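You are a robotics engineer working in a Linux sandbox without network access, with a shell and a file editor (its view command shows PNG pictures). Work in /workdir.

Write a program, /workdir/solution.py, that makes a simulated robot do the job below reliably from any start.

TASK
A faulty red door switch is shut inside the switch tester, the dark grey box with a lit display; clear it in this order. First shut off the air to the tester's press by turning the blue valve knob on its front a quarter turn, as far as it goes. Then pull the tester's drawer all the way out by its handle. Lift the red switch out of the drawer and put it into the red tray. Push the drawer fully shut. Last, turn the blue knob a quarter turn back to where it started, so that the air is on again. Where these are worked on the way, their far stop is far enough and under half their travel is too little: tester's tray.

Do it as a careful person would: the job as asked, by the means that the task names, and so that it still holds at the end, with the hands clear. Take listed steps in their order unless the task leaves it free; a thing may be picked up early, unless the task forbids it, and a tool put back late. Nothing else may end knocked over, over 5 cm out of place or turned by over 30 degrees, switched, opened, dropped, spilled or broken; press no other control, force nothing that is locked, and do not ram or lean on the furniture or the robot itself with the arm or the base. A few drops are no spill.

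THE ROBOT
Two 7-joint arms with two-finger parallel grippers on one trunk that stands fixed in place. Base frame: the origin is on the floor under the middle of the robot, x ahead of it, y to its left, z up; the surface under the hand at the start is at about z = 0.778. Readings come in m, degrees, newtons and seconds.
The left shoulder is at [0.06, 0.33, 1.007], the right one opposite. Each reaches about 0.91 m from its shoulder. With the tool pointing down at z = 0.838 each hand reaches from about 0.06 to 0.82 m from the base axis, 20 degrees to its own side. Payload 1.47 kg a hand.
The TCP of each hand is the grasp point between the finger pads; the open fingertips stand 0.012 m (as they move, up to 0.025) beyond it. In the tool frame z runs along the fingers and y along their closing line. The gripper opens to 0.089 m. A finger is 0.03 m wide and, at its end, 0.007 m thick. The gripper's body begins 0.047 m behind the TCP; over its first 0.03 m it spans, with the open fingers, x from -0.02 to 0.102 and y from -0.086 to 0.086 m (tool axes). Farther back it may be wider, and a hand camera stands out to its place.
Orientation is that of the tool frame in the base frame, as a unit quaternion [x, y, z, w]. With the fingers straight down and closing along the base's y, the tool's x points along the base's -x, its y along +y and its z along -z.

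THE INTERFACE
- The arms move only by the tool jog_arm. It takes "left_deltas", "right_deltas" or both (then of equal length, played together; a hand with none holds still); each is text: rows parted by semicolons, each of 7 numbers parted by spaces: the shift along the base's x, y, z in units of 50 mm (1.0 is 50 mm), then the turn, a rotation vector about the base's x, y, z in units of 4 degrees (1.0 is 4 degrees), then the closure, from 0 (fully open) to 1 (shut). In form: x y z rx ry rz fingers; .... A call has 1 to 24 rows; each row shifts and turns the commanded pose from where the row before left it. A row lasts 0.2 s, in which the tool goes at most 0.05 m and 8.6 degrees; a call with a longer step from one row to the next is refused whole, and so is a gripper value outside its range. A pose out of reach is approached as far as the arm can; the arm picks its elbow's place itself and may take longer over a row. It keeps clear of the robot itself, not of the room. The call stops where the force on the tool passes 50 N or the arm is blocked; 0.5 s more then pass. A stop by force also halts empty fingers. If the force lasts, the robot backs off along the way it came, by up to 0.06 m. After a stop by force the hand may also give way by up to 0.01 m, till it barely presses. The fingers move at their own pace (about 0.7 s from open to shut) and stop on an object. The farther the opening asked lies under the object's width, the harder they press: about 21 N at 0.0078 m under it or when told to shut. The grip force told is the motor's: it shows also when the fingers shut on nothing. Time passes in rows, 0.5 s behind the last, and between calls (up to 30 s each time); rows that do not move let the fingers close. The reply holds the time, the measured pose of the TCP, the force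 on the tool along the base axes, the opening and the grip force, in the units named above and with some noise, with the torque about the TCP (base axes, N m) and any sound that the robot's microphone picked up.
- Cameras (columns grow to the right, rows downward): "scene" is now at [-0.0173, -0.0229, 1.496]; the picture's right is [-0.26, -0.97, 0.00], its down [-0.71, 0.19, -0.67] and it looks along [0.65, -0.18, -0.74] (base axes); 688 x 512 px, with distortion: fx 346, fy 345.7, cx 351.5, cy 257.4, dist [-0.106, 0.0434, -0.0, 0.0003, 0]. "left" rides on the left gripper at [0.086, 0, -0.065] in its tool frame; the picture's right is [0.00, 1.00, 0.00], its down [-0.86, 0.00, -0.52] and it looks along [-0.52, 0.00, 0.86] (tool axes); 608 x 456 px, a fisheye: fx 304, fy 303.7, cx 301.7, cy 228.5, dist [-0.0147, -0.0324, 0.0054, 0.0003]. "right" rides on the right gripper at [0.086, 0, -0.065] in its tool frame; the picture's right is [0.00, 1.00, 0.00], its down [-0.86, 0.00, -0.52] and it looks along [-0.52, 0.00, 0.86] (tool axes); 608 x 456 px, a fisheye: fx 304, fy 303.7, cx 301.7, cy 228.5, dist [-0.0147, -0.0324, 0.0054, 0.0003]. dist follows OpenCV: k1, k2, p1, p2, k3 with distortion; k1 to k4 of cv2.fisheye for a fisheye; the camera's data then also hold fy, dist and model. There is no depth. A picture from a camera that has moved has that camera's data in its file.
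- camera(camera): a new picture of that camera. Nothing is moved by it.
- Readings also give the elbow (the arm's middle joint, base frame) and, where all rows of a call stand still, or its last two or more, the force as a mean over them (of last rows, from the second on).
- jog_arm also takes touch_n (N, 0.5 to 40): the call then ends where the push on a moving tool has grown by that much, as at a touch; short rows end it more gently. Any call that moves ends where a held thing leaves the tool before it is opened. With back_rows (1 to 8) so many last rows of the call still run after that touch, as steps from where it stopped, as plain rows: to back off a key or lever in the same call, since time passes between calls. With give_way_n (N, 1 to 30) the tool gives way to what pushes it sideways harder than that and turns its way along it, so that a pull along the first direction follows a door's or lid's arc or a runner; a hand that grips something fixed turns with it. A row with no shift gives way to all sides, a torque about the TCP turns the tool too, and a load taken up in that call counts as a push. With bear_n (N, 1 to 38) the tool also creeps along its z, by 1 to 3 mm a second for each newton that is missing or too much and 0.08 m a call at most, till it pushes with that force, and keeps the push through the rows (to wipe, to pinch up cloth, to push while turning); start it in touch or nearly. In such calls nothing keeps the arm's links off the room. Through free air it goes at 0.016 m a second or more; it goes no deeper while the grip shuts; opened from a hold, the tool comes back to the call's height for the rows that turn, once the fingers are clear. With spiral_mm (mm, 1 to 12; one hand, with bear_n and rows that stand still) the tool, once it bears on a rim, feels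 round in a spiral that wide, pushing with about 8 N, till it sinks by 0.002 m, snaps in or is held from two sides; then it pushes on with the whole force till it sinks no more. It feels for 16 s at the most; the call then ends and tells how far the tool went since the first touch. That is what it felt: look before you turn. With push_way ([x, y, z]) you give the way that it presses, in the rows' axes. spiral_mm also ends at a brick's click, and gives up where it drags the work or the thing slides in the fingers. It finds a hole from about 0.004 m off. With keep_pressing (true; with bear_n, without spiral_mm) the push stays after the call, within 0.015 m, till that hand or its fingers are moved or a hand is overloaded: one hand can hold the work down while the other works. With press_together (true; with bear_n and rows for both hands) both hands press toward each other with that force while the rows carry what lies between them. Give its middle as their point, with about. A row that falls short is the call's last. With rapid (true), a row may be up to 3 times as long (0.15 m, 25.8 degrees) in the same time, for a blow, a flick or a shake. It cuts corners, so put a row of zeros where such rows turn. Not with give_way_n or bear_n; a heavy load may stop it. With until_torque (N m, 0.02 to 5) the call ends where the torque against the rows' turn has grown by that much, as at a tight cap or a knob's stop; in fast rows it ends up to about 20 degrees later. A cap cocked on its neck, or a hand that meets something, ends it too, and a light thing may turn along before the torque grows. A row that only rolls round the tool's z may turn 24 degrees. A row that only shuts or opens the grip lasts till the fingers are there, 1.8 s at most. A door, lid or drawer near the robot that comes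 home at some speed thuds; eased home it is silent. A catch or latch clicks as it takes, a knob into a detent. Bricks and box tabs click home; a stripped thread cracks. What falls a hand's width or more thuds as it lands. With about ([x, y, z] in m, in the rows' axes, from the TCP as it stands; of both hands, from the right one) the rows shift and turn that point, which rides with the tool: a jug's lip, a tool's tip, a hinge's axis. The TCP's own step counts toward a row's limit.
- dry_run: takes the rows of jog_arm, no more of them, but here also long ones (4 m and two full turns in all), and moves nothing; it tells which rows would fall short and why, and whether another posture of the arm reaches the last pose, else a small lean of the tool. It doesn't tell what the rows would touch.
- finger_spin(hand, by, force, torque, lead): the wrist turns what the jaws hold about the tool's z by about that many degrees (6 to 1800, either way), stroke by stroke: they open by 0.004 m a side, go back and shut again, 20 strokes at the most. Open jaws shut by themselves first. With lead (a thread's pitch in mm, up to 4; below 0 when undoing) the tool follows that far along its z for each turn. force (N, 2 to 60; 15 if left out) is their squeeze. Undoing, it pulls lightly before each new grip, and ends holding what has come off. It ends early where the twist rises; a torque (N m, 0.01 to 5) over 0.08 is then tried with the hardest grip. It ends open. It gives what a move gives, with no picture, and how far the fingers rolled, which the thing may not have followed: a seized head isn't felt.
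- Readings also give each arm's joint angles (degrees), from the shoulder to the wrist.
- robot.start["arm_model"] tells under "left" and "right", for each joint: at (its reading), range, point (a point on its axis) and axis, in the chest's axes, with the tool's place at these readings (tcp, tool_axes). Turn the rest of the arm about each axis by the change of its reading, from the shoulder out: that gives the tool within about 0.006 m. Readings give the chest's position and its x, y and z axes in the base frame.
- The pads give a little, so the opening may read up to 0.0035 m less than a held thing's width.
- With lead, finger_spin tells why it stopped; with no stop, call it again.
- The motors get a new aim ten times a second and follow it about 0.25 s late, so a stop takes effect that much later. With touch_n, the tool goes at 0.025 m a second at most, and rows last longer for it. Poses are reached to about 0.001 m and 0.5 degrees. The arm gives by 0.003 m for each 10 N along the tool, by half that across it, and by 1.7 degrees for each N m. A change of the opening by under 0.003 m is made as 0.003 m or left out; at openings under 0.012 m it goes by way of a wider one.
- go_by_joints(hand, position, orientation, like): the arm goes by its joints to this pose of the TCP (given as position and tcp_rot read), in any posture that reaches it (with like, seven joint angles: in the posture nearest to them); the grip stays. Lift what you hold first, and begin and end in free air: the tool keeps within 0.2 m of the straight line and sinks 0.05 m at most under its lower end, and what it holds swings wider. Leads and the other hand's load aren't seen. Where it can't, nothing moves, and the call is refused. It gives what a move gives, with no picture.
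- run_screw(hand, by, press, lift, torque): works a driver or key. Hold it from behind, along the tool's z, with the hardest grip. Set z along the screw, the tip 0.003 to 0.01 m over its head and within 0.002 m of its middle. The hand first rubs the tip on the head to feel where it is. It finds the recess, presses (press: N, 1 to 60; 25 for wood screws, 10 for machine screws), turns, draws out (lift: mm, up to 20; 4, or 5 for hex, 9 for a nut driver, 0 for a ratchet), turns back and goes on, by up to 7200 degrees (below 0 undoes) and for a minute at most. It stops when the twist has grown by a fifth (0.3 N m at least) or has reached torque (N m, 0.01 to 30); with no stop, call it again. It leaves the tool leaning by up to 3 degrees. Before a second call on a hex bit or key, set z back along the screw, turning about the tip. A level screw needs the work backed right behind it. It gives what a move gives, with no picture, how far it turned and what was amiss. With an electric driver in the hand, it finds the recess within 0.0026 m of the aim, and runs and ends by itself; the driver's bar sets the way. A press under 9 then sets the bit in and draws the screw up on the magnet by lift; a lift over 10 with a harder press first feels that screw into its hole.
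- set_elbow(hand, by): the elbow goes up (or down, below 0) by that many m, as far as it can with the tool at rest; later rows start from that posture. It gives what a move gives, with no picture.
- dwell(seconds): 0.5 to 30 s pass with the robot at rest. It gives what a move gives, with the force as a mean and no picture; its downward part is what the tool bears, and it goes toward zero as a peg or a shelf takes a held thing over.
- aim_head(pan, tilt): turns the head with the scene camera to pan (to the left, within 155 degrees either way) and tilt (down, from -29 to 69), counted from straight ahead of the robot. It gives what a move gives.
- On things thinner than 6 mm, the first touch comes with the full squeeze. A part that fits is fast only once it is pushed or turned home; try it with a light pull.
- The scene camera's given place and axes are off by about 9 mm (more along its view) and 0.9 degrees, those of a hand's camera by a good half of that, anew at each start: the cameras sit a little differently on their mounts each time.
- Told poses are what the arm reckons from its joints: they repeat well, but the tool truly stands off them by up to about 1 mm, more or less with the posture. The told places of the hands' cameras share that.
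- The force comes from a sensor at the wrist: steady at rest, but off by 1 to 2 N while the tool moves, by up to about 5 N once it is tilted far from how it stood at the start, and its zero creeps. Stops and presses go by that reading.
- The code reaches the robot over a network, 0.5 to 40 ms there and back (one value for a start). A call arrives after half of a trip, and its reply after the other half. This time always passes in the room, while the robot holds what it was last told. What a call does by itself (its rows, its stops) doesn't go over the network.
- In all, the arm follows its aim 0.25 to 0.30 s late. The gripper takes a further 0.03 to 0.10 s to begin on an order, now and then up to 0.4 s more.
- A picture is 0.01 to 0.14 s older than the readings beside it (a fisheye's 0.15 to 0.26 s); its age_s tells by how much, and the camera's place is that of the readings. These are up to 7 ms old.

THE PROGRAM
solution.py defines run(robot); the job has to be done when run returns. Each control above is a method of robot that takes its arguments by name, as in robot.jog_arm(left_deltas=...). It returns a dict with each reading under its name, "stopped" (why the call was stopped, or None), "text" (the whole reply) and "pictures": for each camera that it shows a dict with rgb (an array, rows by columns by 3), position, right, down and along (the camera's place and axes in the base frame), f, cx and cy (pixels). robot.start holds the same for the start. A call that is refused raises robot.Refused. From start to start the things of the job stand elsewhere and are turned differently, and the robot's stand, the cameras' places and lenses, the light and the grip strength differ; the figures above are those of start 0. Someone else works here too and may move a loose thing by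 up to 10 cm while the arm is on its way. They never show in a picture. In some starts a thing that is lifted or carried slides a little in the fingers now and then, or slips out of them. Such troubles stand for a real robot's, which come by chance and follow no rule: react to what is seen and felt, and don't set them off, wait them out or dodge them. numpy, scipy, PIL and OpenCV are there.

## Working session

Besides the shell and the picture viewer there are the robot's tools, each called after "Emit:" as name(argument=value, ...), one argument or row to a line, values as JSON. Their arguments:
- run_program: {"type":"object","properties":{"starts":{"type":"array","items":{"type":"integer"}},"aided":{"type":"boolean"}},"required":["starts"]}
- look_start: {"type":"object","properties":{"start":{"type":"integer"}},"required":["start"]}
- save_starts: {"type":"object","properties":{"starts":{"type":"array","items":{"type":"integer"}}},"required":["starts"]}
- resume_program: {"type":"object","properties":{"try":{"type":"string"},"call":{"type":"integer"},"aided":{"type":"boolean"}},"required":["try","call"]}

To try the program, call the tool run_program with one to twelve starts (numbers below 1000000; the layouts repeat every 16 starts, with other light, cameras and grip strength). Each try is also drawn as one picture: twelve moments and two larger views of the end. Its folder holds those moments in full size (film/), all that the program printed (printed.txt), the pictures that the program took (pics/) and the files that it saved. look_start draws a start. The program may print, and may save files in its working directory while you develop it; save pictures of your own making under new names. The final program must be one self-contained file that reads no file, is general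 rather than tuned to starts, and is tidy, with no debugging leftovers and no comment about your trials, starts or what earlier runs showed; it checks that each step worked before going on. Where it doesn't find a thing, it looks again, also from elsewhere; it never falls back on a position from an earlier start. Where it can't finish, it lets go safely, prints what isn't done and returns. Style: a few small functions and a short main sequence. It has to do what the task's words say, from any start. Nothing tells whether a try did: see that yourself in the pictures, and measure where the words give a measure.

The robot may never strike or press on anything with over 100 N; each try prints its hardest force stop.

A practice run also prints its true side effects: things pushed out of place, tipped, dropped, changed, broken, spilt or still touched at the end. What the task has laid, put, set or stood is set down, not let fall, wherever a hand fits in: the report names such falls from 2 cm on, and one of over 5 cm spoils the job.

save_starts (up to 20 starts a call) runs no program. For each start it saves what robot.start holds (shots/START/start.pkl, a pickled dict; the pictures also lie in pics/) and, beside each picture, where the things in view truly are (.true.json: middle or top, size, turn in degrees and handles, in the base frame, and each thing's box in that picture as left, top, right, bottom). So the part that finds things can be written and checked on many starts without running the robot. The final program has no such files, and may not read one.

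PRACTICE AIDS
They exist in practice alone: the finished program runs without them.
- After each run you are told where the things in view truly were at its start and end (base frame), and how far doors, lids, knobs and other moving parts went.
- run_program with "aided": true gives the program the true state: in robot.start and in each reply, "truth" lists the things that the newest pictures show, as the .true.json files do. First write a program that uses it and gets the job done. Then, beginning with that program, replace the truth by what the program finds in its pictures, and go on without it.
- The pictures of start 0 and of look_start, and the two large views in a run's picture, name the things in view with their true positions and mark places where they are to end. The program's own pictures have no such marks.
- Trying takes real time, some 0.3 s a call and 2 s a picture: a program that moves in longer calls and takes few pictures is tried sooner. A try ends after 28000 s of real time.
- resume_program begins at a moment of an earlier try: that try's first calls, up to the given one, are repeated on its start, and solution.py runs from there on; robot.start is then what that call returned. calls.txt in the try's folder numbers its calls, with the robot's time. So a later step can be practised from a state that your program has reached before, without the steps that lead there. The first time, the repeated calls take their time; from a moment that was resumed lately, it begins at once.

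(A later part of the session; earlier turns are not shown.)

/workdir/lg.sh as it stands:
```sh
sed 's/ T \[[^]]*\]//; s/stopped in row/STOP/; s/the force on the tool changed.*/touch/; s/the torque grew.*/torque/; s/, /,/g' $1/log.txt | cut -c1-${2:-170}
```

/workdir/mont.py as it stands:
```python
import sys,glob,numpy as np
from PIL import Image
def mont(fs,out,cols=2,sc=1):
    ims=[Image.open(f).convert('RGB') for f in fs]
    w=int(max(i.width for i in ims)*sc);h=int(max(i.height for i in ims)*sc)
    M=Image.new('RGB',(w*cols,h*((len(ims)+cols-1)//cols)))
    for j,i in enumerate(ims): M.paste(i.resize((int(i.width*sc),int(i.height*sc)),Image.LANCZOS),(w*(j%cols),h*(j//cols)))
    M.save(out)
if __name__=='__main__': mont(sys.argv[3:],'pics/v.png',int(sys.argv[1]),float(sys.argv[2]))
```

Emit:
run_program(
  starts=[32,33,34,35,36,45],
  aided=true,
)

```text
start 32: the program ran to its end; ended at 106 s after 73 calls; force stops 0; side effects: red master switch was let fall 5 cm into its place; picture: runs/011_start32/film.png
truly, at the start (base frame, m): tester's air valve middle [0.758, -0.355, 0.968], turned to 90.0 degrees (shut 0.0, open 90.0); tester's tray middle [0.853, -0.253, 0.837], slid to 0.0 (shut 0.0, open 0.19); red reject tray middle [0.304, -0.104, 0.8], turned 77.0 degrees; bare door switch middle [0.554, 0.131, 0.798], turned -52.0 degrees; bare door switch middle [0.621, 0.121, 0.832], turned 157.0 degrees; bare door switch middle [0.598, 0.099, 0.805], turned -63.0 degrees; bare door switch middle [0.599, 0.058, 0.788], turned -33.0 degrees; bare door switch middle [0.627, 0.1, 0.821], turned 91.0 degrees; bare door switch middle [0.622, 0.113, 0.811], turned -64.0 degrees; bare door switch middle [0.575, 0.148, 0.788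], turned 169.0 degrees; rubber cover middle [0.564, -0.149, 0.791], turned -90.0 degrees; covered door switch middle [0.581, -0.149, 0.791], turned -90.0 degrees; bare door switch middle [0.637, 0.138, 0.818], turned -88.0 degrees; bare door switch middle [0.642, 0.066, 0.803], turned 83.0 degrees; bare door switch middle [0.684, 0.099, 0.839], turned 37.0 degrees; bare door switch middle [0.606, 0.137, 0.787], turned -102.0 degrees
truly, at the end (base frame, m): tester's air valve middle [0.758, -0.355, 0.968], turned to -0.0 degrees (shut 0.0, open 90.0); tester's tray middle [0.663, -0.252, 0.837], slid to 0.19 (shut 0.0, open 0.19); red master switch middle [0.716, -0.266, 0.875], turned -95.0 degrees; red reject tray middle [0.304, -0.104, 0.8], turned 77.0 degrees; green OK tray middle [0.58, -0.415, 0.802], turned -90.0 degrees; rubber cover middle [0.564, -0.149, 0.791], turned -90.0 degrees; covered door switch middle [0.581, -0.149, 0.791], turned -90.0 degrees; rubber cover middle [0.699, -0.265, 0.875], turned -95.0 degrees; rubber cover middle [0.609, -0.157, 0.791], turned -90.0 degrees; count reset button middle [0.765, -0.285, 0.968], slid to -0.0 (shut 0.0, open 0.004); covered door switch middle [0.626, -0.157, 0.791], turned -90.0 degrees; start button middle [0.765, -0.215, 0.968], slid to -0.0 (shut 0.0, open 0.004)
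truly, parts that move: tester's air valve turns from 0 (shut) to 90 (open) degrees: 90 at the start, -0 to 90 on the way, -0 at the end; tester's tray slides from 0 (shut) to 190 (open) mm: 0 at the start, 0 to 190 on the way, 190 at the end; count reset button slides from 0 (shut) to 4 (open) mm: -0 at the start, -0 to -0 on the way, -0 at the end; start button slides from 0 (shut) to 4 (open) mm: -0 at the start, -0 to -0 on the way, -0 at the end; tester's power switch turns from 0 (shut) to 90 (open) degrees: 90 at the start, 90 to 90 on the way, 90 at the end; cover's boot slides from 0 (shut) to 4 (open) mm: 0 at the start, 0 to 0 on the way, 0 at the end; tester's ram slides from 0 (shut) to 27 (open) mm: -0 at the start, -0 to -0 on the way, -0 at the end; parts scale tare button slides from 0 (shut) to 2 (open) mm: -0 at the start, -0 to -0 on the way, -0 at the end
Stopped: the red switch was not found. Not done: put the red switch into the red tray, push the drawer shut, turn the air on.

start 33: the program ran to its end; ended at 112 s after 84 calls; force stops 0; side effects: master was dropped, not set down; red master switch was let fall 8 cm into its place; picture: runs/011_start33/film.png
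truly, at the start (base frame, m): tester's air valve middle [0.808, 0.095, 0.968], turned to 90.0 degrees (shut 0.0, open 90.0); tester's tray middle [0.903, 0.197, 0.837], slid to 0.0 (shut 0.0, open 0.19); red reject tray middle [0.43, 0.355, 0.8], turned -144.0 degrees
truly, at the end (base frame, m): tester's air valve middle [0.808, 0.095, 0.968], turned to -0.0 degrees (shut 0.0, open 90.0); tester's tray middle [0.713, 0.198, 0.837], slid to 0.19 (shut 0.0, open 0.19); red reject tray middle [0.43, 0.355, 0.8], turned -144.0 degrees; rubber cover middle [0.614, 0.301, 0.791], turned -90.0 degrees; green OK tray middle [0.63, 0.035, 0.802], turned -90.0 degrees; covered door switch middle [0.631, 0.301, 0.791], turned -90.0 degrees; rubber cover middle [0.659, 0.293, 0.791], turned -90.0 degrees; covered door switch middle [0.676, 0.293, 0.791], turned -90.0 degrees; count reset button middle [0.815, 0.165, 0.968], slid to -0.0 (shut 0.0, open 0.004); start button middle [0.815, 0.235, 0.968], slid to -0.0 (shut 0.0, open 0.004)
truly, parts that move: tester's air valve turns from 0 (shut) to 90 (open) degrees: 90 at the start, -0 to 90 on the way, -0 at the end; tester's tray slides from 0 (shut) to 190 (open) mm: 0 at the start, 0 to 190 on the way, 190 at the end; start button slides from 0 (shut) to 4 (open) mm: -0 at the start, -0 to -0 on the way, -0 at the end; count reset button slides from 0 (shut) to 4 (open) mm: -0 at the start, -0 to -0 on the way, -0 at the end; tester's power switch turns from 0 (shut) to 90 (open) degrees: 90 at the start, 90 to 90 on the way, 90 at the end; cover's boot slides from 0 (shut) to 4 (open) mm: 0 at the start, 0 to 0 on the way, 0 at the end; switch plunger slides from 0 (shut) to 8 (open) mm: 0 at the start, 0 to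 0.1 on the way, 0 at the end; tester's ram slides from 0 (shut) to 27 (open) mm: -0 at the start, -0 to -0 on the way, -0 at the end
Stopped: the red switch was not found. Not done: put the red switch into the red tray, push the drawer shut, turn the air on.

start 34: the program ran to its end; ended at 135 s after 80 calls; force stops 0; side effects: none; picture: runs/011_start34/film.png
truly, at the start (base frame, m): tester's air valve middle [0.758, 0.045, 0.968], turned to 90.0 degrees (shut 0.0, open 90.0); tester's tray middle [0.853, 0.147, 0.837], slid to 0.0 (shut 0.0, open 0.19); red reject tray middle [0.379, 0.155, 0.8], turned -160.0 degrees; green OK tray middle [0.58, -0.015, 0.802], turned -90.0 degrees; rubber cover middle [0.564, 0.251, 0.791], turned -90.0 degrees; covered door switch middle [0.581, 0.251, 0.791], turned -90.0 degrees; rubber cover middle [0.609, 0.243, 0.791], turned -90.0 degrees; tester's power switch middle [0.758, 0.255, 0.968], turned to 90.0 degrees (shut 0.0, open 90.0); covered door switch middle [0.626, 0.243, 0.791], turned -90.0 degrees
truly, at the end (base frame, m): tester's air valve middle [0.758, 0.045, 0.968], turned to 90.0 degrees (shut 0.0, open 90.0); tester's tray middle [0.853, 0.147, 0.837], slid to 0.0 (shut 0.0, open 0.19); red master switch middle [0.389, 0.132, 0.791], turned -107.0 degrees; red reject tray middle [0.38, 0.155, 0.8], turned -160.0 degrees; count reset button middle [0.765, 0.115, 0.968], slid to -0.0 (shut 0.0, open 0.004); start button middle [0.765, 0.185, 0.968], slid to -0.0 (shut 0.0, open 0.004); tester's power switch middle [0.758, 0.255, 0.968], turned to 90.0 degrees (shut 0.0, open 90.0); green OK tray middle [0.58, -0.015, 0.802], turned -90.0 degrees; rubber cover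 middle [0.564, 0.251, 0.791], turned -90.0 degrees; rubber cover middle [0.609, 0.243, 0.791], turned -90.0 degrees; covered door switch middle [0.581, 0.251, 0.791], turned -90.0 degrees; covered door switch middle [0.626, 0.243, 0.791], turned -90.0 degrees; rubber cover middle [0.373, 0.137, 0.794], turned -107.0 degrees; bare door switch middle [0.725, 0.351, 0.801], turned -74.0 degrees; bare door switch middle [0.758, 0.348, 0.788], turned 12.0 degrees; bare door switch middle [0.677, 0.411, 0.8], turned 40.0 degrees
truly, parts that move: tester's air valve turns from 0 (shut) to 90 (open) degrees: 90 at the start, -0 to 90 on the way, 90 at the end; tester's tray slides from 0 (shut) to 190 (open) mm: 0 at the start, 0 to 189.1 on the way, 0 at the end; tester's power switch turns from 0 (shut) to 90 (open) degrees: 90 at the start, 90 to 90 on the way, 90 at the end; start button slides from 0 (shut) to 4 (open) mm: -0 at the start, -0 to -0 on the way, -0 at the end; count reset button slides from 0 (shut) to 4 (open) mm: -0 at the start, -0 to -0 on the way, -0 at the end; cover's boot slides from 0 (shut) to 4 (open) mm: 0 at the start, 0 to 0 on the way, 0 at the end; switch plunger slides from 0 (shut) to 8 (open) mm: 0 at the start, 0 to 0.1 on the way, 0.1 at the end; tester's ram slides from 0 (shut) to 27 (open) mm: -0 at the start, -0 to -0 on the way, -0 at the end

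start 35: the program ran to its end; ended at 145 s after 106 calls; force stops 0; side effects: none; picture: runs/011_start35/film.png
truly, at the start (base frame, m): tester's air valve middle [0.808, 0.095, 0.968], turned to 90.0 degrees (shut 0.0, open 90.0); tester's tray middle [0.903, 0.197, 0.837], slid to 0.0 (shut 0.0, open 0.19); red reject tray middle [0.424, 0.307, 0.8], turned 121.0 degrees; green OK tray middle [0.63, 0.035, 0.802], turned -90.0 degrees
truly, at the end (base frame, m): tester's air valve middle [0.808, 0.095, 0.968], turned to -0.0 degrees (shut 0.0, open 90.0); tester's tray middle [0.713, 0.198, 0.837], slid to 0.1897 (shut 0.0, open 0.19); red master switch middle [0.825, 0.203, 0.846], turned -43.0 degrees; red reject tray middle [0.424, 0.307, 0.8], turned 121.0 degrees; rubber cover middle [0.614, 0.301, 0.791], turned -90.0 degrees; green OK tray middle [0.63, 0.035, 0.802], turned -90.0 degrees; covered door switch middle [0.631, 0.301, 0.791], turned -90.0 degrees; rubber cover middle [0.659, 0.293, 0.791], turned -90.0 degrees; covered door switch middle [0.676, 0.293, 0.791], turned -90.0 degrees; count reset button middle [0.815, 0.165, 0.968], slid to -0.0 (shut 0.0, open 0.004); start button middle [0.815, 0.235, 0.968], slid to -0.0 (shut 0.0, open 0.004)
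truly, parts that move: tester's air valve turns from 0 (shut) to 90 (open) degrees: 90 at the start, -0 to 90 on the way, -0 at the end; tester's tray slides from 0 (shut) to 190 (open) mm: 0 at the start, 0 to 190 on the way, 189.7 at the end; start button slides from 0 (shut) to 4 (open) mm: -0 at the start, -0 to -0 on the way, -0 at the end; count reset button slides from 0 (shut) to 4 (open) mm: -0 at the start, -0 to -0 on the way, -0 at the end; tester's power switch turns from 0 (shut) to 90 (open) degrees: 90 at the start, 89.2 to 90 on the way, 89.3 at the end; cover's boot slides from 0 (shut) to 4 (open) mm: 0 at the start, 0 to 1.3 on the way, 0 at the end; switch plunger slides from 0 (shut) to 8 (open) mm: 0 at the start, 0 to 0.1 on the way, -0 at the end; tester's ram slides from 0 (shut) to 27 (open) mm: -0 at the start, -0 to -0 on the way, -0 at the end
Stopped: the red switch was not found. Not done: put the red switch into the red tray, push the drawer shut, turn the air on.

start 36: the program ran to its end; ended at 168 s after 112 calls; force stops 0; side effects: none; picture: runs/011_start36/film.png
truly, at the start (base frame, m): tester's air valve middle [0.908, 0.095, 0.968], turned to 90.0 degrees (shut 0.0, open 90.0); tester's tray middle [1.003, 0.197, 0.837], slid to 0.0 (shut 0.0, open 0.19); red reject tray middle [0.457, 0.169, 0.8], turned 41.0 degrees
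truly, at the end (base frame, m): tester's air valve middle [0.908, 0.095, 0.968], turned to 90.0 degrees (shut 0.0, open 90.0); tester's tray middle [1.003, 0.197, 0.837], slid to -0.0 (shut 0.0, open 0.19); red master switch middle [0.465, 0.169, 0.791], turned -110.0 degrees; red reject tray middle [0.457, 0.168, 0.8], turned 41.0 degrees; count reset button middle [0.915, 0.165, 0.968], slid to -0.0 (shut 0.0, open 0.004); start button middle [0.915, 0.235, 0.968], slid to -0.0 (shut 0.0, open 0.004); tester's power switch middle [0.908, 0.305, 0.968], turned to 90.0 degrees (shut 0.0, open 90.0); green OK tray middle [0.73, 0.035, 0.802], turned -90.0 degrees; rubber cover middle [0.714, 0.301, 0.791], turned -90.0 degrees; rubber cover middle [0.759, 0.293, 0.791], turned -90.0 degrees; covered door switch middle [0.731, 0.301, 0.791], turned -90.0 degrees; rubber cover middle [0.449, 0.175, 0.794], turned -110.0 degrees; bare door switch middle [0.875, 0.401, 0.801], turned -74.0 degrees; bare door switch middle [0.89, 0.426, 0.811], turned -67.0 degrees; bare door switch middle [0.908, 0.398, 0.788], turned 12.0 degrees; bare door switch middle [0.827, 0.461, 0.8], turned 40.0 degrees
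truly, parts that move: tester's air valve turns from 0 (shut) to 90 (open) degrees: 90 at the start, -0 to 90 on the way, 90 at the end; tester's tray slides from 0 (shut) to 190 (open) mm: 0 at the start, 0 to 190 on the way, -0 at the end; start button slides from 0 (shut) to 4 (open) mm: -0 at the start, -0 to -0 on the way, -0 at the end; count reset button slides from 0 (shut) to 4 (open) mm: -0 at the start, -0 to -0 on the way, -0 at the end; tester's power switch turns from 0 (shut) to 90 (open) degrees: 90 at the start, 90 to 90 on the way, 90 at the end; cover's boot slides from 0 (shut) to 4 (open) mm: 0 at the start, 0 to 0 on the way, 0 at the end; switch plunger slides from 0 (shut) to 8 (open) mm: 0 at the start, 0 to 0.1 on the way, 0.1 at the end; tester's ram slides from 0 (shut) to 27 (open) mm: -0 at the start, -0 to -0 on the way, -0 at the end

start 45: the program ran to its end; ended at 113 s after 85 calls; force stops 0; side effects: master was dropped, not set down; red master switch was let fall 6 cm into its place; picture: runs/011_start45/film.png
truly, at the start (base frame, m): tester's air valve middle [0.858, 0.145, 0.968], turned to 90.0 degrees (shut 0.0, open 90.0); tester's tray middle [0.953, 0.247, 0.837], slid to 0.0 (shut 0.0, open 0.19); red reject tray middle [0.525, 0.286, 0.802], turned 167.0 degrees
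truly, at the end (base frame, m): tester's air valve middle [0.858, 0.145, 0.968], turned to -0.0 degrees (shut 0.0, open 90.0); tester's tray middle [0.763, 0.247, 0.837], slid to 0.1899 (shut 0.0, open 0.19); red master switch middle [0.659, 0.256, 0.874], turned 83.0 degrees; red reject tray middle [0.525, 0.286, 0.802], turned 167.0 degrees; cover's boot middle [0.633, 0.241, 0.868], slid to -0.0 (shut 0.0, open 0.004); rubber cover middle [0.644, 0.255, 0.867], turned 83.0 degrees; green OK tray middle [0.68, 0.085, 0.802], turned -90.0 degrees; rubber cover middle [0.664, 0.351, 0.791], turned -90.0 degrees; covered door switch middle [0.681, 0.351, 0.791], turned -90.0 degrees; rubber cover middle [0.709, 0.343, 0.791], turned -90.0 degrees; covered door switch middle [0.726, 0.343, 0.791], turned -90.0 degrees; count reset button middle [0.865, 0.215, 0.968], slid to -0.0 (shut 0.0, open 0.004); start button middle [0.865, 0.285, 0.968], slid to -0.0 (shut 0.0, open 0.004)
truly, parts that move: tester's air valve turns from 0 (shut) to 90 (open) degrees: 90 at the start, -0 to 90 on the way, -0 at the end; tester's tray slides from 0 (shut) to 190 (open) mm: 0 at the start, 0 to 190 on the way, 189.9 at the end; start button slides from 0 (shut) to 4 (open) mm: -0 at the start, -0 to -0 on the way, -0 at the end; count reset button slides from 0 (shut) to 4 (open) mm: -0 at the start, -0 to -0 on the way, -0 at the end; tester's power switch turns from 0 (shut) to 90 (open) degrees: 90 at the start, 90 to 90 on the way, 90 at the end; cover's boot slides from 0 (shut) to 4 (open) mm: 0 at the start, 0 to 0 on the way, -0 at the end; switch plunger slides from 0 (shut) to 8 (open) mm: 0 at the start, 0 to 0.1 on the way, 0.1 at the end; tester's ram slides from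 0 (shut) to 27 (open) mm: -0 at the start, -0 to -0 on the way, -0 at the end
Stopped: the red switch was not found. Not done: put the red switch into the red tray, push the drawer shut, turn the air on.
```

```bash
cd /workdir && for s in 32 33 35 45; do echo == $s; sh lg.sh runs/011_start$s 150 | sed -n '/DROPPED/,$p' | grep -v '^t' | cut -c1-220; ls runs/011_start$s/pics | grep png | tr '\n' ' '; echo; done
```

```text
== 32
DROPPED at [0.7007,-0.2509,0.9493]
>> pick_switch False
   TRUE {'name': 'red master switch','centre': [0.716,-0.266,0.875],'size': [0.045,0.018,0.028],'yaw': -95.0,'tilt': 90,'foot_top_z': [0.866,0.884]}
   TRUE {'name': 'red master switch','centre': [0.716,-0.266,0.875],'size': [0.045,0.018,0.028],'yaw': -95.0,'tilt': 90,'foot_top_z': [0.866,0.884]}
>> cover_beside (0.2298522,F([0.7303,-0.2638,0.8564] -12.0))
>> find_switch None
   TRUE {'name': 'red master switch','centre': [0.716,-0.266,0.875],'size': [0.045,0.018,0.028],'yaw': -95.0,'tilt': 90,'foot_top_z': [0.866,0.884]}
   TRUE {'name': 'red master switch','centre': [0.716,-0.266,0.875],'size': [0.045,0.018,0.028],'yaw': -95.0,'tilt': 90,'foot_top_z': [0.866,0.884]}
>> cover_beside (0.16880298,F([0.7785,-0.2657,0.8564] -176.0))
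>> find_switch None
   TRUE {'name': 'red master switch','centre': [0.716,-0.266,0.875],'size': [0.045,0.018,0.028],'yaw': -95.0,'tilt': 90,'foot_top_z': [0.866,0.884]}
   TRUE {'name': 'red master switch','centre': [0.716,-0.266,0.875],'size': [0.045,0.018,0.028],'yaw': -95.0,'tilt': 90,'foot_top_z': [0.866,0.884]}
>> cover_beside (-0.025359154,F([0.7868,-0.2748,0.8564] 144.0))
>> find_switch None
000_left.png 000_right.png 000_scene.png 006_scene.png 011_right.png 014_right.png 018_right.png 021_right.png 035_right.png 050_right.png 054_right.png 068_right.png 072_right.png 075_right.png 079_right.png 082_right.png 086_right.png 
== 33
DROPPED at [0.6584,0.2429,0.9581]
   TRUE {'name': 'red master switch','centre': [0.666,0.264,0.828],'size': [0.045,0.018,0.028],'yaw': -156.0,'tilt': 102,'foot_top_z': [0.802,0.854]}
>> find_tray (None,False)
   TRUE {'name': 'red master switch','centre': [0.666,0.264,0.828],'size': [0.045,0.018,0.028],'yaw': -156.0,'tilt': 102,'foot_top_z': [0.802,0.854]}
>> find_tray (F([0.4264,0.3607,0.8234] 36.1),True)
>> place_switch F([0.4264,0.3607,0.8234] 36.1)
   TRUE {'name': 'red master switch','centre': [0.666,0.264,0.828],'size': [0.045,0.018,0.028],'yaw': -156.0,'tilt': 102,'foot_top_z': [0.802,0.854]}
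>> find_tray (F([0.4255,0.3611,0.8234] 36.0),True)
>> tray_holds_switch False
   TRUE {'name': 'red master switch','centre': [0.666,0.264,0.828],'size': [0.045,0.018,0.028],'yaw': -156.0,'tilt': 102,'foot_top_z': [0.802,0.854]}
   TRUE {'name': 'red master switch','centre': [0.666,0.264,0.828],'size': [0.045,0.018,0.028],'yaw': -156.0,'tilt': 102,'foot_top_z': [0.802,0.854]}
>> cover_beside (0.6867194,F([0.6602,0.285,0.7984] -4.0))
>> find_switch None
   TRUE {'name': 'red master switch','centre': [0.666,0.264,0.828],'size': [0.045,0.018,0.028],'yaw': -156.0,'tilt': 102,'foot_top_z': [0.802,0.854]}
   TRUE {'name': 'red master switch','centre': [0.666,0.264,0.828],'size': [0.045,0.018,0.028],'yaw': -156.0,'tilt': 102,'foot_top_z': [0.802,0.854]}
>> find_switch None
>> find_switch None
000_left.png 000_right.png 000_scene.png 006_scene.png 011_left.png 014_left.png 018_left.png 021_left.png 033_left.png 048_left.png 051_left.png 067_left.png 072_left.png 077_left.png 081_left.png 084_left.png 088_left.png 091_left.png 095_left.png 098_left.png 
== 35
DROPPED at [0.7735,0.2,0.9183]
>> pick_switch False
   TRUE {'name': 'red master switch','centre': [0.81,0.22,0.844],'size': [0.045,0.018,0.028],'yaw': -53.0,'tilt': 79,'foot_top_z': [0.833,0.855]}
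   TRUE {'name': 'red master switch','centre': [0.81,0.22,0.844],'size': [0.045,0.018,0.028],'yaw': -53.0,'tilt': 79,'foot_top_z': [0.833,0.855]}
>> cover_beside (0.418643,F([0.7818,0.2251,0.8557] -16.0))
>> find_switch F([0.7818,0.2251,0.8357] -16.0)
>> pick_switch False
   TRUE {'name': 'red master switch','centre': [0.821,0.219,0.846],'size': [0.045,0.018,0.028],'yaw': -57.0,'tilt': 90,'foot_top_z': [0.837,0.855]}
   TRUE {'name': 'red master switch','centre': [0.821,0.219,0.846],'size': [0.045,0.018,0.028],'yaw': -57.0,'tilt': 90,'foot_top_z': [0.837,0.855]}
>> cover_beside (0.20197773,F([0.8112,0.2497,0.8557] -52.0))
>> find_switch None
   TRUE {'name': 'red master switch','centre': [0.821,0.219,0.846],'size': [0.045,0.018,0.028],'yaw': -57.0,'tilt': 90,'foot_top_z': [0.837,0.855]}
   TRUE {'name': 'red master switch','centre': [0.821,0.219,0.846],'size': [0.045,0.018,0.028],'yaw': -57.0,'tilt': 90,'foot_top_z': [0.837,0.855]}
>> cover_beside (0.35101366,F([0.8104,0.2506,0.8557] -52.0))
>> find_switch F([0.8104,0.2506,0.8357] -52.0)
>> pick_switch False
   TRUE {'name': 'red master switch','centre': [0.825,0.203,0.846],'size': [0.045,0.018,0.028],'yaw': -43.0,'tilt': 90,'foot_top_z': [0.837,0.855]}
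   TRUE {'name': 'red master switch','centre': [0.825,0.203,0.846],'size': [0.045,0.018,0.028],'yaw': -43.0,'tilt': 90,'foot_top_z': [0.837,0.855]}
>> cover_beside (0.1345141,F([0.8342,0.2162,0.8557] 160.0))
>> find_switch None
   TRUE {'name': 'red master switch','centre': [0.825,0.203,0.846],'size': [0.045,0.018,0.028],'yaw': -43.0,'tilt': 90,'foot_top_z': [0.837,0.855]}
   TRUE {'name': 'red master switch','centre': [0.825,0.203,0.846],'size': [0.045,0.018,0.028],'yaw': -43.0,'tilt': 90,'foot_top_z': [0.837,0.855]}
>> cover_beside (0.04940796,F([0.8325,0.2195,0.8557] 168.0))
>> find_switch None
   TRUE {'name': 'red master switch','centre': [0.825,0.203,0.846],'size': [0.045,0.018,0.028],'yaw': -43.0,'tilt': 90,'foot_top_z': [0.837,0.855]}
   TRUE {'name': 'red master switch','centre': [0.825,0.203,0.846],'size': [0.045,0.018,0.028],'yaw': -43.0,'tilt': 90,'foot_top_z': [0.837,0.855]}
>> cover_beside (0.010415316,F([0.8261,0.2296,0.8557] -160.0))
>> cover_beside (0.2089963,F([0.7468,0.2304,0.8837] -32.0))
>> find_switch None
000_left.png 000_right.png 000_scene.png 006_scene.png 011_left.png 014_left.png 018_left.png 021_left.png 034_left.png 049_left.png 052_left.png 067_left.png 071_left.png 084_left.png 087_left.png 091_left.png 094_left.png 107_left.png 111_left.png 114_left.png 118_left.png 121_left.png 124_left.png 
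== 45
DROPPED at [0.6529,0.2563,0.9578]
   TRUE {'name': 'red master switch','centre': [0.659,0.256,0.874],'size': [0.045,0.018,0.028],'yaw': 83.0,'tilt': 115,'foot_top_z': [0.852,0.896]}
>> find_tray (F([0.5322,0.282,0.823] 167.5),False)
   TRUE {'name': 'red master switch','centre': [0.659,0.256,0.874],'size': [0.045,0.018,0.028],'yaw': 83.0,'tilt': 115,'foot_top_z': [0.852,0.896]}
>> find_tray (F([0.5223,0.2807,0.823] 167.3),True)
>> place_switch F([0.5223,0.2807,0.823] 167.3)
   TRUE {'name': 'red master switch','centre': [0.659,0.256,0.874],'size': [0.045,0.018,0.028],'yaw': 83.0,'tilt': 115,'foot_top_z': [0.852,0.896]}
>> find_tray (F([0.5221,0.2802,0.823] 167.3),True)
>> tray_holds_switch False
   TRUE {'name': 'red master switch','centre': [0.659,0.256,0.874],'size': [0.045,0.018,0.028],'yaw': 83.0,'tilt': 115,'foot_top_z': [0.852,0.896]}
   TRUE {'name': 'red master switch','centre': [0.659,0.256,0.874],'size': [0.045,0.018,0.028],'yaw': 83.0,'tilt': 115,'foot_top_z': [0.852,0.896]}
>> find_switch None
   TRUE {'name': 'red master switch','centre': [0.659,0.256,0.874],'size': [0.045,0.018,0.028],'yaw': 83.0,'tilt': 115,'foot_top_z': [0.852,0.896]}
   TRUE {'name': 'red master switch','centre': [0.659,0.256,0.874],'size': [0.045,0.018,0.028],'yaw': 83.0,'tilt': 115,'foot_top_z': [0.852,0.896]}
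>> cover_beside (0.12235832,F([0.7294,0.2524,0.798] 172.0))
>> find_switch None
   TRUE {'name': 'red master switch','centre': [0.659,0.256,0.874],'size': [0.045,0.018,0.028],'yaw': 83.0,'tilt': 115,'foot_top_z': [0.852,0.896]}
   TRUE {'name': 'red master switch','centre': [0.659,0.256,0.874],'size': [0.045,0.018,0.028],'yaw': 83.0,'tilt': 115,'foot_top_z': [0.852,0.896]}
>> cover_beside (0.00851202,F([0.7137,0.2376,0.855] -180.0))
>> cover_beside (0.0936079,F([0.7892,0.2555,0.798] 176.0))
>> find_switch None
000_left.png 000_right.png 000_scene.png 006_scene.png 011_left.png 014_left.png 018_left.png 021_left.png 035_left.png 051_left.png 054_left.png 071_left.png 075_left.png 080_left.png 083_left.png 087_left.png 090_left.png 094_left.png 097_left.png 101_left.png 
```

```bash
cd /workdir && python3 mont.py 3 0.9 runs/011_start32/pics/050_right.png runs/011_start32/pics/068_right.png runs/011_start33/pics/081_left.png runs/011_start33/pics/088_left.png runs/011_start35/pics/067_left.png runs/011_start45/pics/083_left.png
```

```text
(no output)
```

View /workdir/pics/v.png

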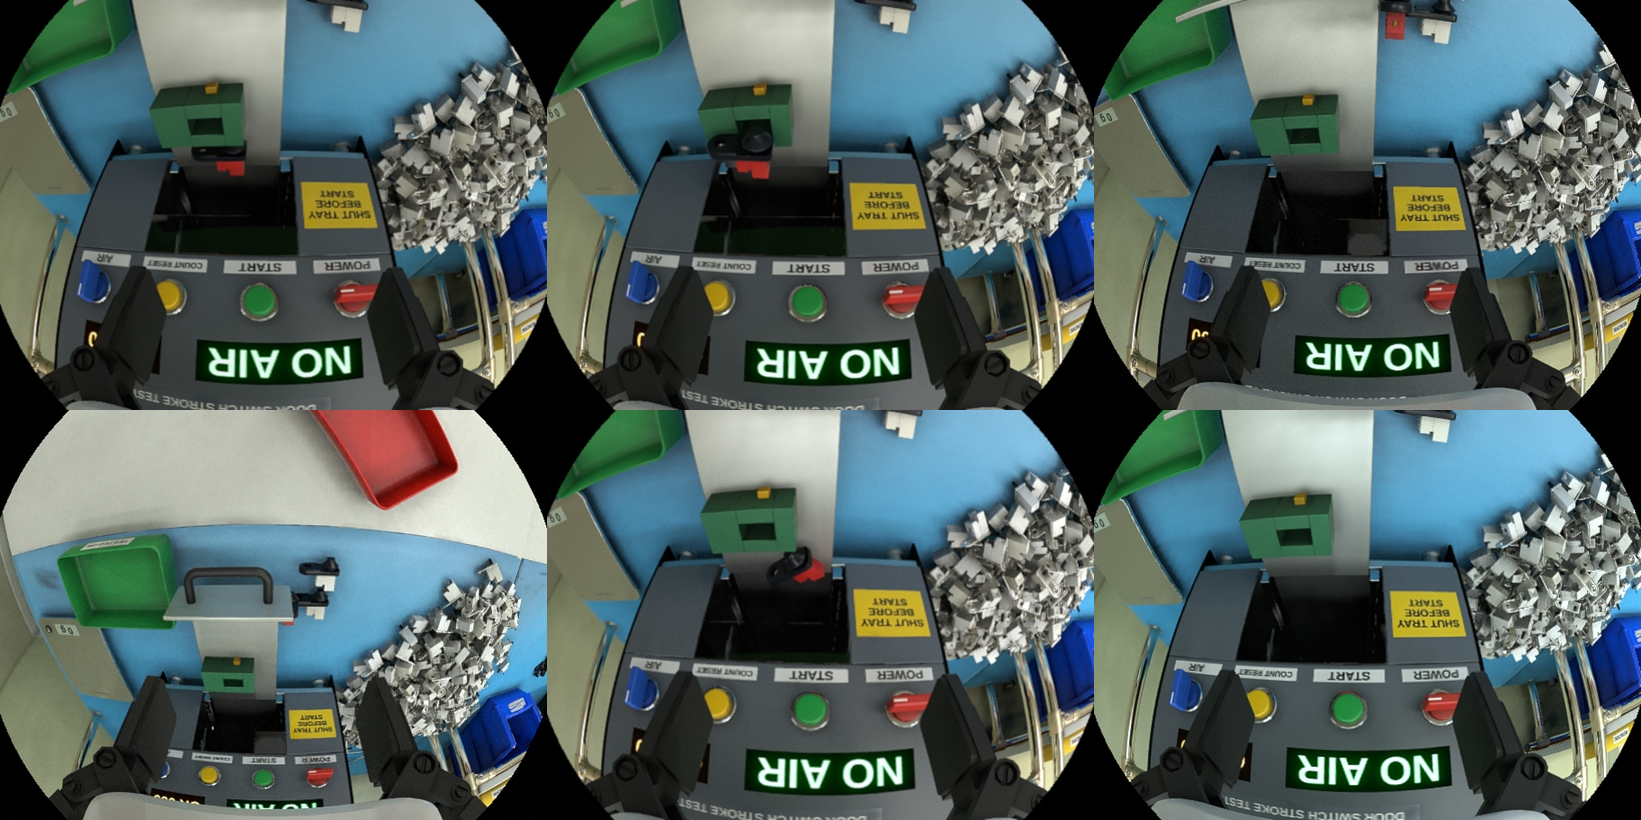

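```bash
cd /workdir && for d in runs/005_* runs/006_* runs/007_* runs/008_* runs/009_* runs/010_*; do [ -f $d/log.txt ] && echo "$d $(sh lg.sh $d 190 | sed -n '/pick_switch/,/place_switch/p' | grep '^t' | sed 's/.* \(\[[^]]*\]\|None\) F [^w]*w \([0-9.]*\).*/\1 \2/' | tr '\n' ' ')"; done | cut -c1-200; python3 - <<'EOF'
import json,glob
f=sorted(glob.glob('/workdir/runs/011_start32/pics/050*'))
print(f)
EOF
grep -h TRUE runs/011_start3[246]/log.txt | sort | uniq | head -12
```

```text
runs/005_start13 
runs/005_start2 
runs/005_start4 
runs/005_start5 
runs/005_start7 
runs/005_start9 
runs/006_start4 
runs/007_start0 [1.1,0.7,-0.9] 0.05 [0.1,0.1,-0.2] 0.05 [0.6,0.1,17.0] 0.05 None 0.0661 [-0.2,0.2,0.0] 0.0661 
runs/007_start12 [-0.0,-0.1,-0.5] 0.0499 [-0.3,-0.2,0.1] 0.0499 [0.6,0.2,18.3] 0.0499 None 0.066 [-0.5,-0.4,0.3] 0.066 
runs/007_start4 [0.1,0.4,-1.1] 0.0501 [0.1,-0.5,-0.2] 0.0501 [0.4,-0.4,19.9] 0.0501 None 0.066 [-0.7,1.3,-0.7] 0.066 
runs/008_start16 [-0.6,0.8,0.3] 0.05 [-0.5,-0.4,-1.1] 0.05 [0.6,0.1,16.0] 0.05 None 0.066 [-0.8,0.2,-0.5] 0.066 
runs/008_start17 [0.2,0.6,0.7] 0.05 [-0.4,-0.0,-0.3] 0.05 [0.7,0.1,17.4] 0.05 None 0.0659 [-0.8,0.4,-0.8] 0.0659 
runs/008_start18 [0.9,0.3,0.6] 0.05 [-0.7,0.1,-0.4] 0.05 [0.1,-0.7,18.4] 0.05 None 0.0659 [-0.4,0.3,0.1] 0.0659 
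runs/008_start19 [-0.4,-0.3,-0.6] 0.05 [-0.0,0.5,0.4] 0.05 [0.5,-0.2,17.3] 0.05 None 0.066 [-0.3,0.1,0.4] 0.066 
runs/008_start21 [0.8,1.2,-0.2] 0.05 [-0.9,-0.0,-0.2] 0.05 [0.3,-0.3,16.2] 0.05 None 0.066 [0.4,-0.3,0.0] 0.066 
runs/008_start22 [0.3,-1.0,-0.0] 0.05 [-0.9,0.7,0.2] 0.05 [0.1,-0.1,18.3] 0.05 None 0.0661 [0.5,-0.1,-0.2] 0.0661 
runs/009_start23 [0.6,-0.4,0.2] 0.05 [-0.3,-0.5,0.0] 0.05 [0.2,-0.5,17.1] 0.05 None 0.066 [-0.1,0.1,0.2] 0.066 
runs/009_start24 [-0.8,-0.6,-0.0] 0.0499 [-0.3,-0.2,-0.6] 0.0499 [0.1,-0.7,19.0] 0.0499 None 0.066 [-0.2,0.4,0.5] 0.066 
runs/009_start25 [-0.6,0.2,-0.4] 0.0499 [-0.9,0.5,-0.2] 0.0499 [0.0,0.5,16.6] 0.0499 None 0.0661 [0.0,-0.7,0.9] 0.0661 
runs/009_start26 [1.1,-0.6,1.2] 0.05 [-0.1,-0.3,-0.6] 0.05 [-0.2,-0.7,17.2] 0.05 None 0.0659 [0.4,0.0,0.6] 0.0659 
runs/009_start27 [0.1,-0.1,0.8] 0.05 [-0.1,0.0,-0.2] 0.05 [-0.3,-0.4,16.8] 0.05 None 0.0659 [0.5,0.8,-0.1] 0.0659 
runs/009_start29 [-0.5,0.5,0.5] 0.0499 [0.8,0.8,0.6] 0.0499 [0.1,0.3,17.2] 0.0499 None 0.066 [-0.6,-0.5,-0.1] 0.066 
runs/009_start30 [0.4,0.4,0.6] 0.0501 [-0.4,-0.7,-0.2] 0.0501 [-0.4,0.5,16.9] 0.0501 None 0.066 [0.1,-0.3,0.6] 0.066 
runs/009_start31 [-0.3,-0.8,-0.3] 0.0499 [0.3,-0.9,-0.1] 0.0499 [-0.2,-0.3,17.8] 0.0499 None 0.0661 [-0.3,0.3,-0.3] 0.0661 
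runs/010_start1003 [-0.8,1.3,0.2] 0.0499 [0.0,-0.6,-0.0] 0.0499 [0.8,0.1,16.9] 0.0499 None 0.066 [-0.6,0.1,0.3] 0.066 
runs/010_start123461 [-0.2,-0.2,-0.4] 0.05 [0.4,0.2,0.2] 0.05 [0.0,-0.9,16.8] 0.05 None 0.0659 [-0.6,0.0,0.3] 0.0659 
runs/010_start20417 [0.9,0.3,0.5] 0.0499 [-0.3,0.9,0.3] 0.0499 [0.2,-0.2,16.8] 0.0499 None 0.066 [-0.5,-0.2,-0.2] 0.066 
runs/010_start250008 [-0.4,-0.0,0.9] 0.05 [-0.0,-0.1,-1.0] 0.05 [0.8,-0.8,17.2] 0.05 None 0.066 [-0.5,0.5,0.1] 0.066 
runs/010_start400015 [0.5,0.5,0.5] 0.0499 [0.0,-0.1,-0.4] 0.0499 [-0.2,0.4,16.4] 0.0499 None 0.066 [-0.1,-0.5,0.1] 0.066 
runs/010_start5210 [0.3,0.3,-1.2] 0.05 [-1.2,-0.5,-0.3] 0.05 [1.1,-0.3,17.4] 0.05 None 0.0661 [-0.6,0.2,0.1] 0.0661 
runs/010_start654322 [-0.4,0.5,-0.0] 0.0499 [0.2,-0.5,-0.2] 0.0499 [0.6,-0.9,17.8] 0.0499 None 0.066 [-0.5,0.2,-0.1] 0.066 
runs/010_start77734 [1.2,0.3,-1.0] 0.05 [-1.3,0.0,-0.5] 0.05 [0.7,-0.1,17.7] 0.05 None 0.0659 [-0.5,-0.2,0.4] 0.0659 
runs/010_start800109 [-0.1,-0.5,-0.0] 0.0499 [0.5,0.2,-0.1] 0.0499 [0.0,-0.1,18.8] 0.0499 None 0.066 [0.1,-0.2,-0.4] 0.066 
runs/010_start999996 [-0.8,-0.4,0.2] 0.05 [-0.5,0.4,0.2] 0.05 [0.6,-0.2,15.9] 0.05 None 0.066 [0.3,-0.3,0.7] 0.066 
['/workdir/runs/011_start32/pics/050_right.json', '/workdir/runs/011_start32/pics/050_right.png']
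   TRUE {'name': 'red master switch', 'centre': [0.389, 0.132, 0.791], 'size': [0.045, 0.018, 0.028], 'yaw': -107.0, 'tilt': 79, 'foot_top_z': [0.78, 0.802]}
   TRUE {'name': 'red master switch', 'centre': [0.431, 0.179, 0.919], 'size': [0.045, 0.018, 0.028], 'yaw': -110.0, 'tilt': 72, 'foot_top_z': [0.905, 0.933]}
   TRUE {'name': 'red master switch', 'centre': [0.464, 0.169, 0.861], 'size': [0.045, 0.018, 0.028], 'yaw': -111.0, 'tilt': 73, 'foot_top_z': [0.847, 0.875]}
   TRUE {'name': 'red master switch', 'centre': [0.465, 0.169, 0.791], 'size': [0.045, 0.018, 0.028], 'yaw': -110.0, 'tilt': 79, 'foot_top_z': [0.78, 0.802]}
   TRUE {'name': 'red master switch', 'centre': [0.716, -0.266, 0.875], 'size': [0.045, 0.018, 0.028], 'yaw': -95.0, 'tilt': 90, 'foot_top_z': [0.866, 0.884]}
   TRUE {'name': 'red master switch', 'centre': [0.75, -0.253, 0.846], 'size': [0.045, 0.018, 0.028], 'yaw': -90.0, 'tilt': 90, 'foot_top_z': [0.837, 0.855]}
   TRUE {'name': 'red master switch', 'centre': [0.751, 0.147, 0.846], 'size': [0.045, 0.018, 0.028], 'yaw': -90.0, 'tilt': 90, 'foot_top_z': [0.837, 0.855]}
   TRUE {'name': 'red master switch', 'centre': [0.856, 0.21, 0.875], 'size': [0.045, 0.018, 0.028], 'yaw': -89.0, 'tilt': 90, 'foot_top_z': [0.866, 0.884]}
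   TRUE {'name': 'red master switch', 'centre': [0.9, 0.197, 0.846], 'size': [0.045, 0.018, 0.028], 'yaw': -90.0, 'tilt': 90, 'foot_top_z': [0.837, 0.855]}
```

```bash
cd /workdir && for s in 34 36; do echo == $s; sh lg.sh runs/011_start$s 150 | sed -n '/DROPPED/,/tray_holds_switch True/p' | cut -c1-150 | uniq; done; cat vis.py | head -40
```

```text
== 34
DROPPED at [0.437,0.1718,0.9499]
t 86.6 [0.437,0.1718,0.9499] [93.0,-7.2,3.1] F [0.1,0.2,0.0] w 0.0 q [-76,62,115,137,-60,74,-149] test drop 
   TRUE {'name': 'red master switch','centre': [0.389,0.132,0.791],'size': [0.045,0.018,0.028],'yaw': -107.0,'tilt': 79,'foot_top_z': [0.78,0.802]}
>> find_tray (F([0.3775,0.1585,0.8226] 20.2),True)
>> place_switch F([0.3775,0.1585,0.8226] 20.2)
t 89.1 [0.3586,0.1809,0.9587] [0.2,-0.3,0.3] F [0.3,-0.1,-0.4] w 0.0888 q [-81,69,125,145,-54,83,-158]  
   TRUE {'name': 'red master switch','centre': [0.389,0.132,0.791],'size': [0.045,0.018,0.028],'yaw': -107.0,'tilt': 79,'foot_top_z': [0.78,0.802]}
>> find_tray (F([0.3751,0.1626,0.8226] 20.3),True)
>> tray_holds_switch True
== 36
DROPPED at [0.8436,0.2011,0.9417]
t 85.7 [0.8436,0.2011,0.9417] [19.8,0.9,-16.8] F [0.1,-0.1,0.3] w 0.0 q [-3,49,22,65,-35,38,-150] test drop 
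>> pick_switch False
t 86.8 [0.8208,0.2395,0.9987] [0.1,0.2,0.2] F [0.1,0.1,-0.1] w 0.0888 q [-6,47,27,55,-27,58,-161]  
   TRUE {'name': 'red master switch','centre': [0.856,0.21,0.875],'size': [0.045,0.018,0.028],'yaw': -89.0,'tilt': 90,'foot_top_z': [0.866,0.884]}
t 89.3 [0.8211,0.1597,0.9984] [-0.1,0.4,-0.1] F [-0.2,-0.1,0.3] w 0.0888 q [4,53,25,44,-30,63,-156]  
   TRUE {'name': 'red master switch','centre': [0.856,0.21,0.875],'size': [0.045,0.018,0.028],'yaw': -89.0,'tilt': 90,'foot_top_z': [0.866,0.884]}
>> cover_beside (0.31727934,F([0.8688,0.2256,0.8555] 24.0))
>> find_switch None
t 92.5 [0.6707,0.2381,1.0282] [-0.0,-0.4,-0.3] F [-0.2,-0.1,0.0] w 0.0888 q [-14,27,32,76,-16,76,-163]  
   TRUE {'name': 'red master switch','centre': [0.856,0.21,0.875],'size': [0.045,0.018,0.028],'yaw': -89.0,'tilt': 90,'foot_top_z': [0.866,0.884]}
t 94.8 [0.6718,0.1595,1.0284] [0.6,1.0,-0.1] F [0.1,0.0,0.3] w 0.0888 q [-4,33,32,67,-18,80,-155]  
   TRUE {'name': 'red master switch','centre': [0.856,0.21,0.875],'size': [0.045,0.018,0.028],'yaw': -89.0,'tilt': 90,'foot_top_z': [0.866,0.884]}
>> cover_beside (0.49860954,F([0.8428,0.2131,0.8835] -8.0))
>> find_switch F([0.8428,0.2131,0.8635] -8.0)
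t 98.3 [0.8077,0.2179,0.9584] [-0.3,-0.1,-0.1] F [0.0,-0.1,0.2] w 0.0699 q [-9,45,29,67,-27,49,-166]  
t 99.2 [0.8174,0.217,0.9392] [0.4,0.3,0.2] F [0.0,0.0,0.3] w 0.0699 q [-8,48,28,64,-28,48,-166]  
t 102.0 [0.8382,0.2129,0.8943] [0.2,-0.9,0.6] F [0.0,0.0,0.3] w 0.0699 q [-6,56,27,58,-29,46,-167]  
t 103.7 [0.8381,0.2131,0.8938] None F [-0.1,0.1,0.3] w 0.0504 q [-6,56,27,58,-29,46,-167]  
t 105.5 [0.8364,0.2131,0.9383] [-0.0,-0.2,0.9] F [0.1,0.0,0.2] w 0.0504 q [-5,54,28,54,-28,51,-169]  
t 106.8 [0.8085,0.2182,0.9584] [0.5,0.2,-0.1] F [-0.1,0.1,0.2] w 0.0504 q [-9,45,29,67,-27,48,-167]  
>> pick_switch True
t 110.7 [0.4188,0.1832,0.9421] [-0.4,0.7,-0.7] F [0.2,0.0,0.0] w 0.0504 q [-100,34,127,141,-33,56,-160]  
   TRUE {'name': 'red master switch','centre': [0.431,0.179,0.919],'size': [0.045,0.018,0.028],'yaw': -110.0,'tilt': 72,'foot_top_z': [0.905,0.933]}
>> find_tray (F([0.4522,0.1738,0.8235] 40.9),True)
t 113.5 [0.4527,0.1741,0.8843] [0.5,0.3,0.8] F [-0.1,-0.1,0.2] w 0.0504 q [-83,26,105,140,-36,45,-161]  
   TRUE {'name': 'red master switch','centre': [0.464,0.169,0.861],'size': [0.045,0.018,0.028],'yaw': -111.0,'tilt': 73,'foot_top_z': [0.847,0.875]}
>> tray_is_at True
t 119.1 [0.4527,0.1743,0.8146] [0.2,0.2,16.1] F [-0.1,0.2,1.1] w 0.0504 q [-63,24,81,142,-44,33,-156] STOP 20 (left hand): touch
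t 120.0 [0.4521,0.173,0.8145] None F [0.1,0.0,0.3] w 0.066 q [-63,24,81,142,-44,33,-156]  
t 121.6 [0.452,0.1737,0.8849] [-0.1,0.7,0.4] F [-0.1,0.2,0.2] w 0.066 q [-81,29,104,140,-40,47,-159]  
>> place_switch F([0.4522,0.1738,0.8235] 40.9)
t 123.0 [0.4264,0.189,0.9593] [0.1,0.7,-0.0] F [-0.4,0.1,0.3] w 0.0888 q [-94,40,123,138,-38,63,-158]  
   TRUE {'name': 'red master switch','centre': [0.465,0.169,0.791],'size': [0.045,0.018,0.028],'yaw': -110.0,'tilt': 79,'foot_top_z': [0.78,0.802]}
>> find_tray (F([0.4526,0.174,0.8235] 40.9),True)
>> tray_holds_switch True
import json,glob,numpy as np,cv2
from PIL import Image
def load(f):
    p=json.load(open(f[:-4]+'.json'));p={k:(np.array(v) if isinstance(v,list) else v) for k,v in p.items()};p['rgb']=np.array(Image.open(f).convert('RGB'));return p
def project(pic,P):
    c=(np.asarray(P,float)-pic['position'])@np.array([pic['right'],pic['down'],pic['along']]).T
    x,y,z=c[...,0],c[...,1],c[...,2];k=pic['dist']
    if pic['model']=='fisheye':
        r=np.hypot(x,y)+1e-9;t=np.arctan2(r,z);s=t*(1+k[0]*t**2+k[1]*t**4+k[2]*t**6+k[3]*t**8)/r;u,v=x*s,y*s
    else:
        x,y=x/z,y/z;r=x*x+y*y;s=1+k[0]*r+k[1]*r*r+k[4]*r**3
        u=x*s+2*k[2]*x*y+k[3]*(r+2*x*x);v=y*s+k[2]*(r+2*y*y)+2*k[3]*x*y
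    return np.stack([u*pic['f']+pic['cx'],v*pic['fy']+pic['cy']],-1)
def rect(pic,o,a,b,ra,rb,res):
    A,B=np.meshgrid(np.arange(*ra,res),np.arange(*rb,res))
    uv=project(pic,np.array(o)+A[...,None]*np.array(a)+B[...,None]*np.array(b)).astype('f4')
    return cv2.remap(pic['rgb'],uv[...,0],uv[...,1],cv2.INTER_CUBIC)
def grid(im,ra,rb,res,st=.01):
    im=im.copy()
    for a in np.arange(np.ceil(ra[0]/st)*st,ra[1],st):
        x=int(round((a-ra[0])/res));big=round(a/st)%5==0;cv2.line(im,(x,0),(x,14 if big else 6),(255,0,255))
        if big: cv2.putText(im,'%d'%round(a*1e3),(x+2,26),0,.4,(255,0,255))
    for a in np.arange(np.ceil(rb[0]/st)*st,rb[1],st):
        x=int(round((a-rb[0])/res));big=round(a/st)%5==0;cv2.line(im,(0,x),(14 if big else 6,x),(255,0,255))
        if big: cv2.putText(im,'%d'%round(a*1e3),(16,x+4),0,.4,(255,0,255))
    return im
```

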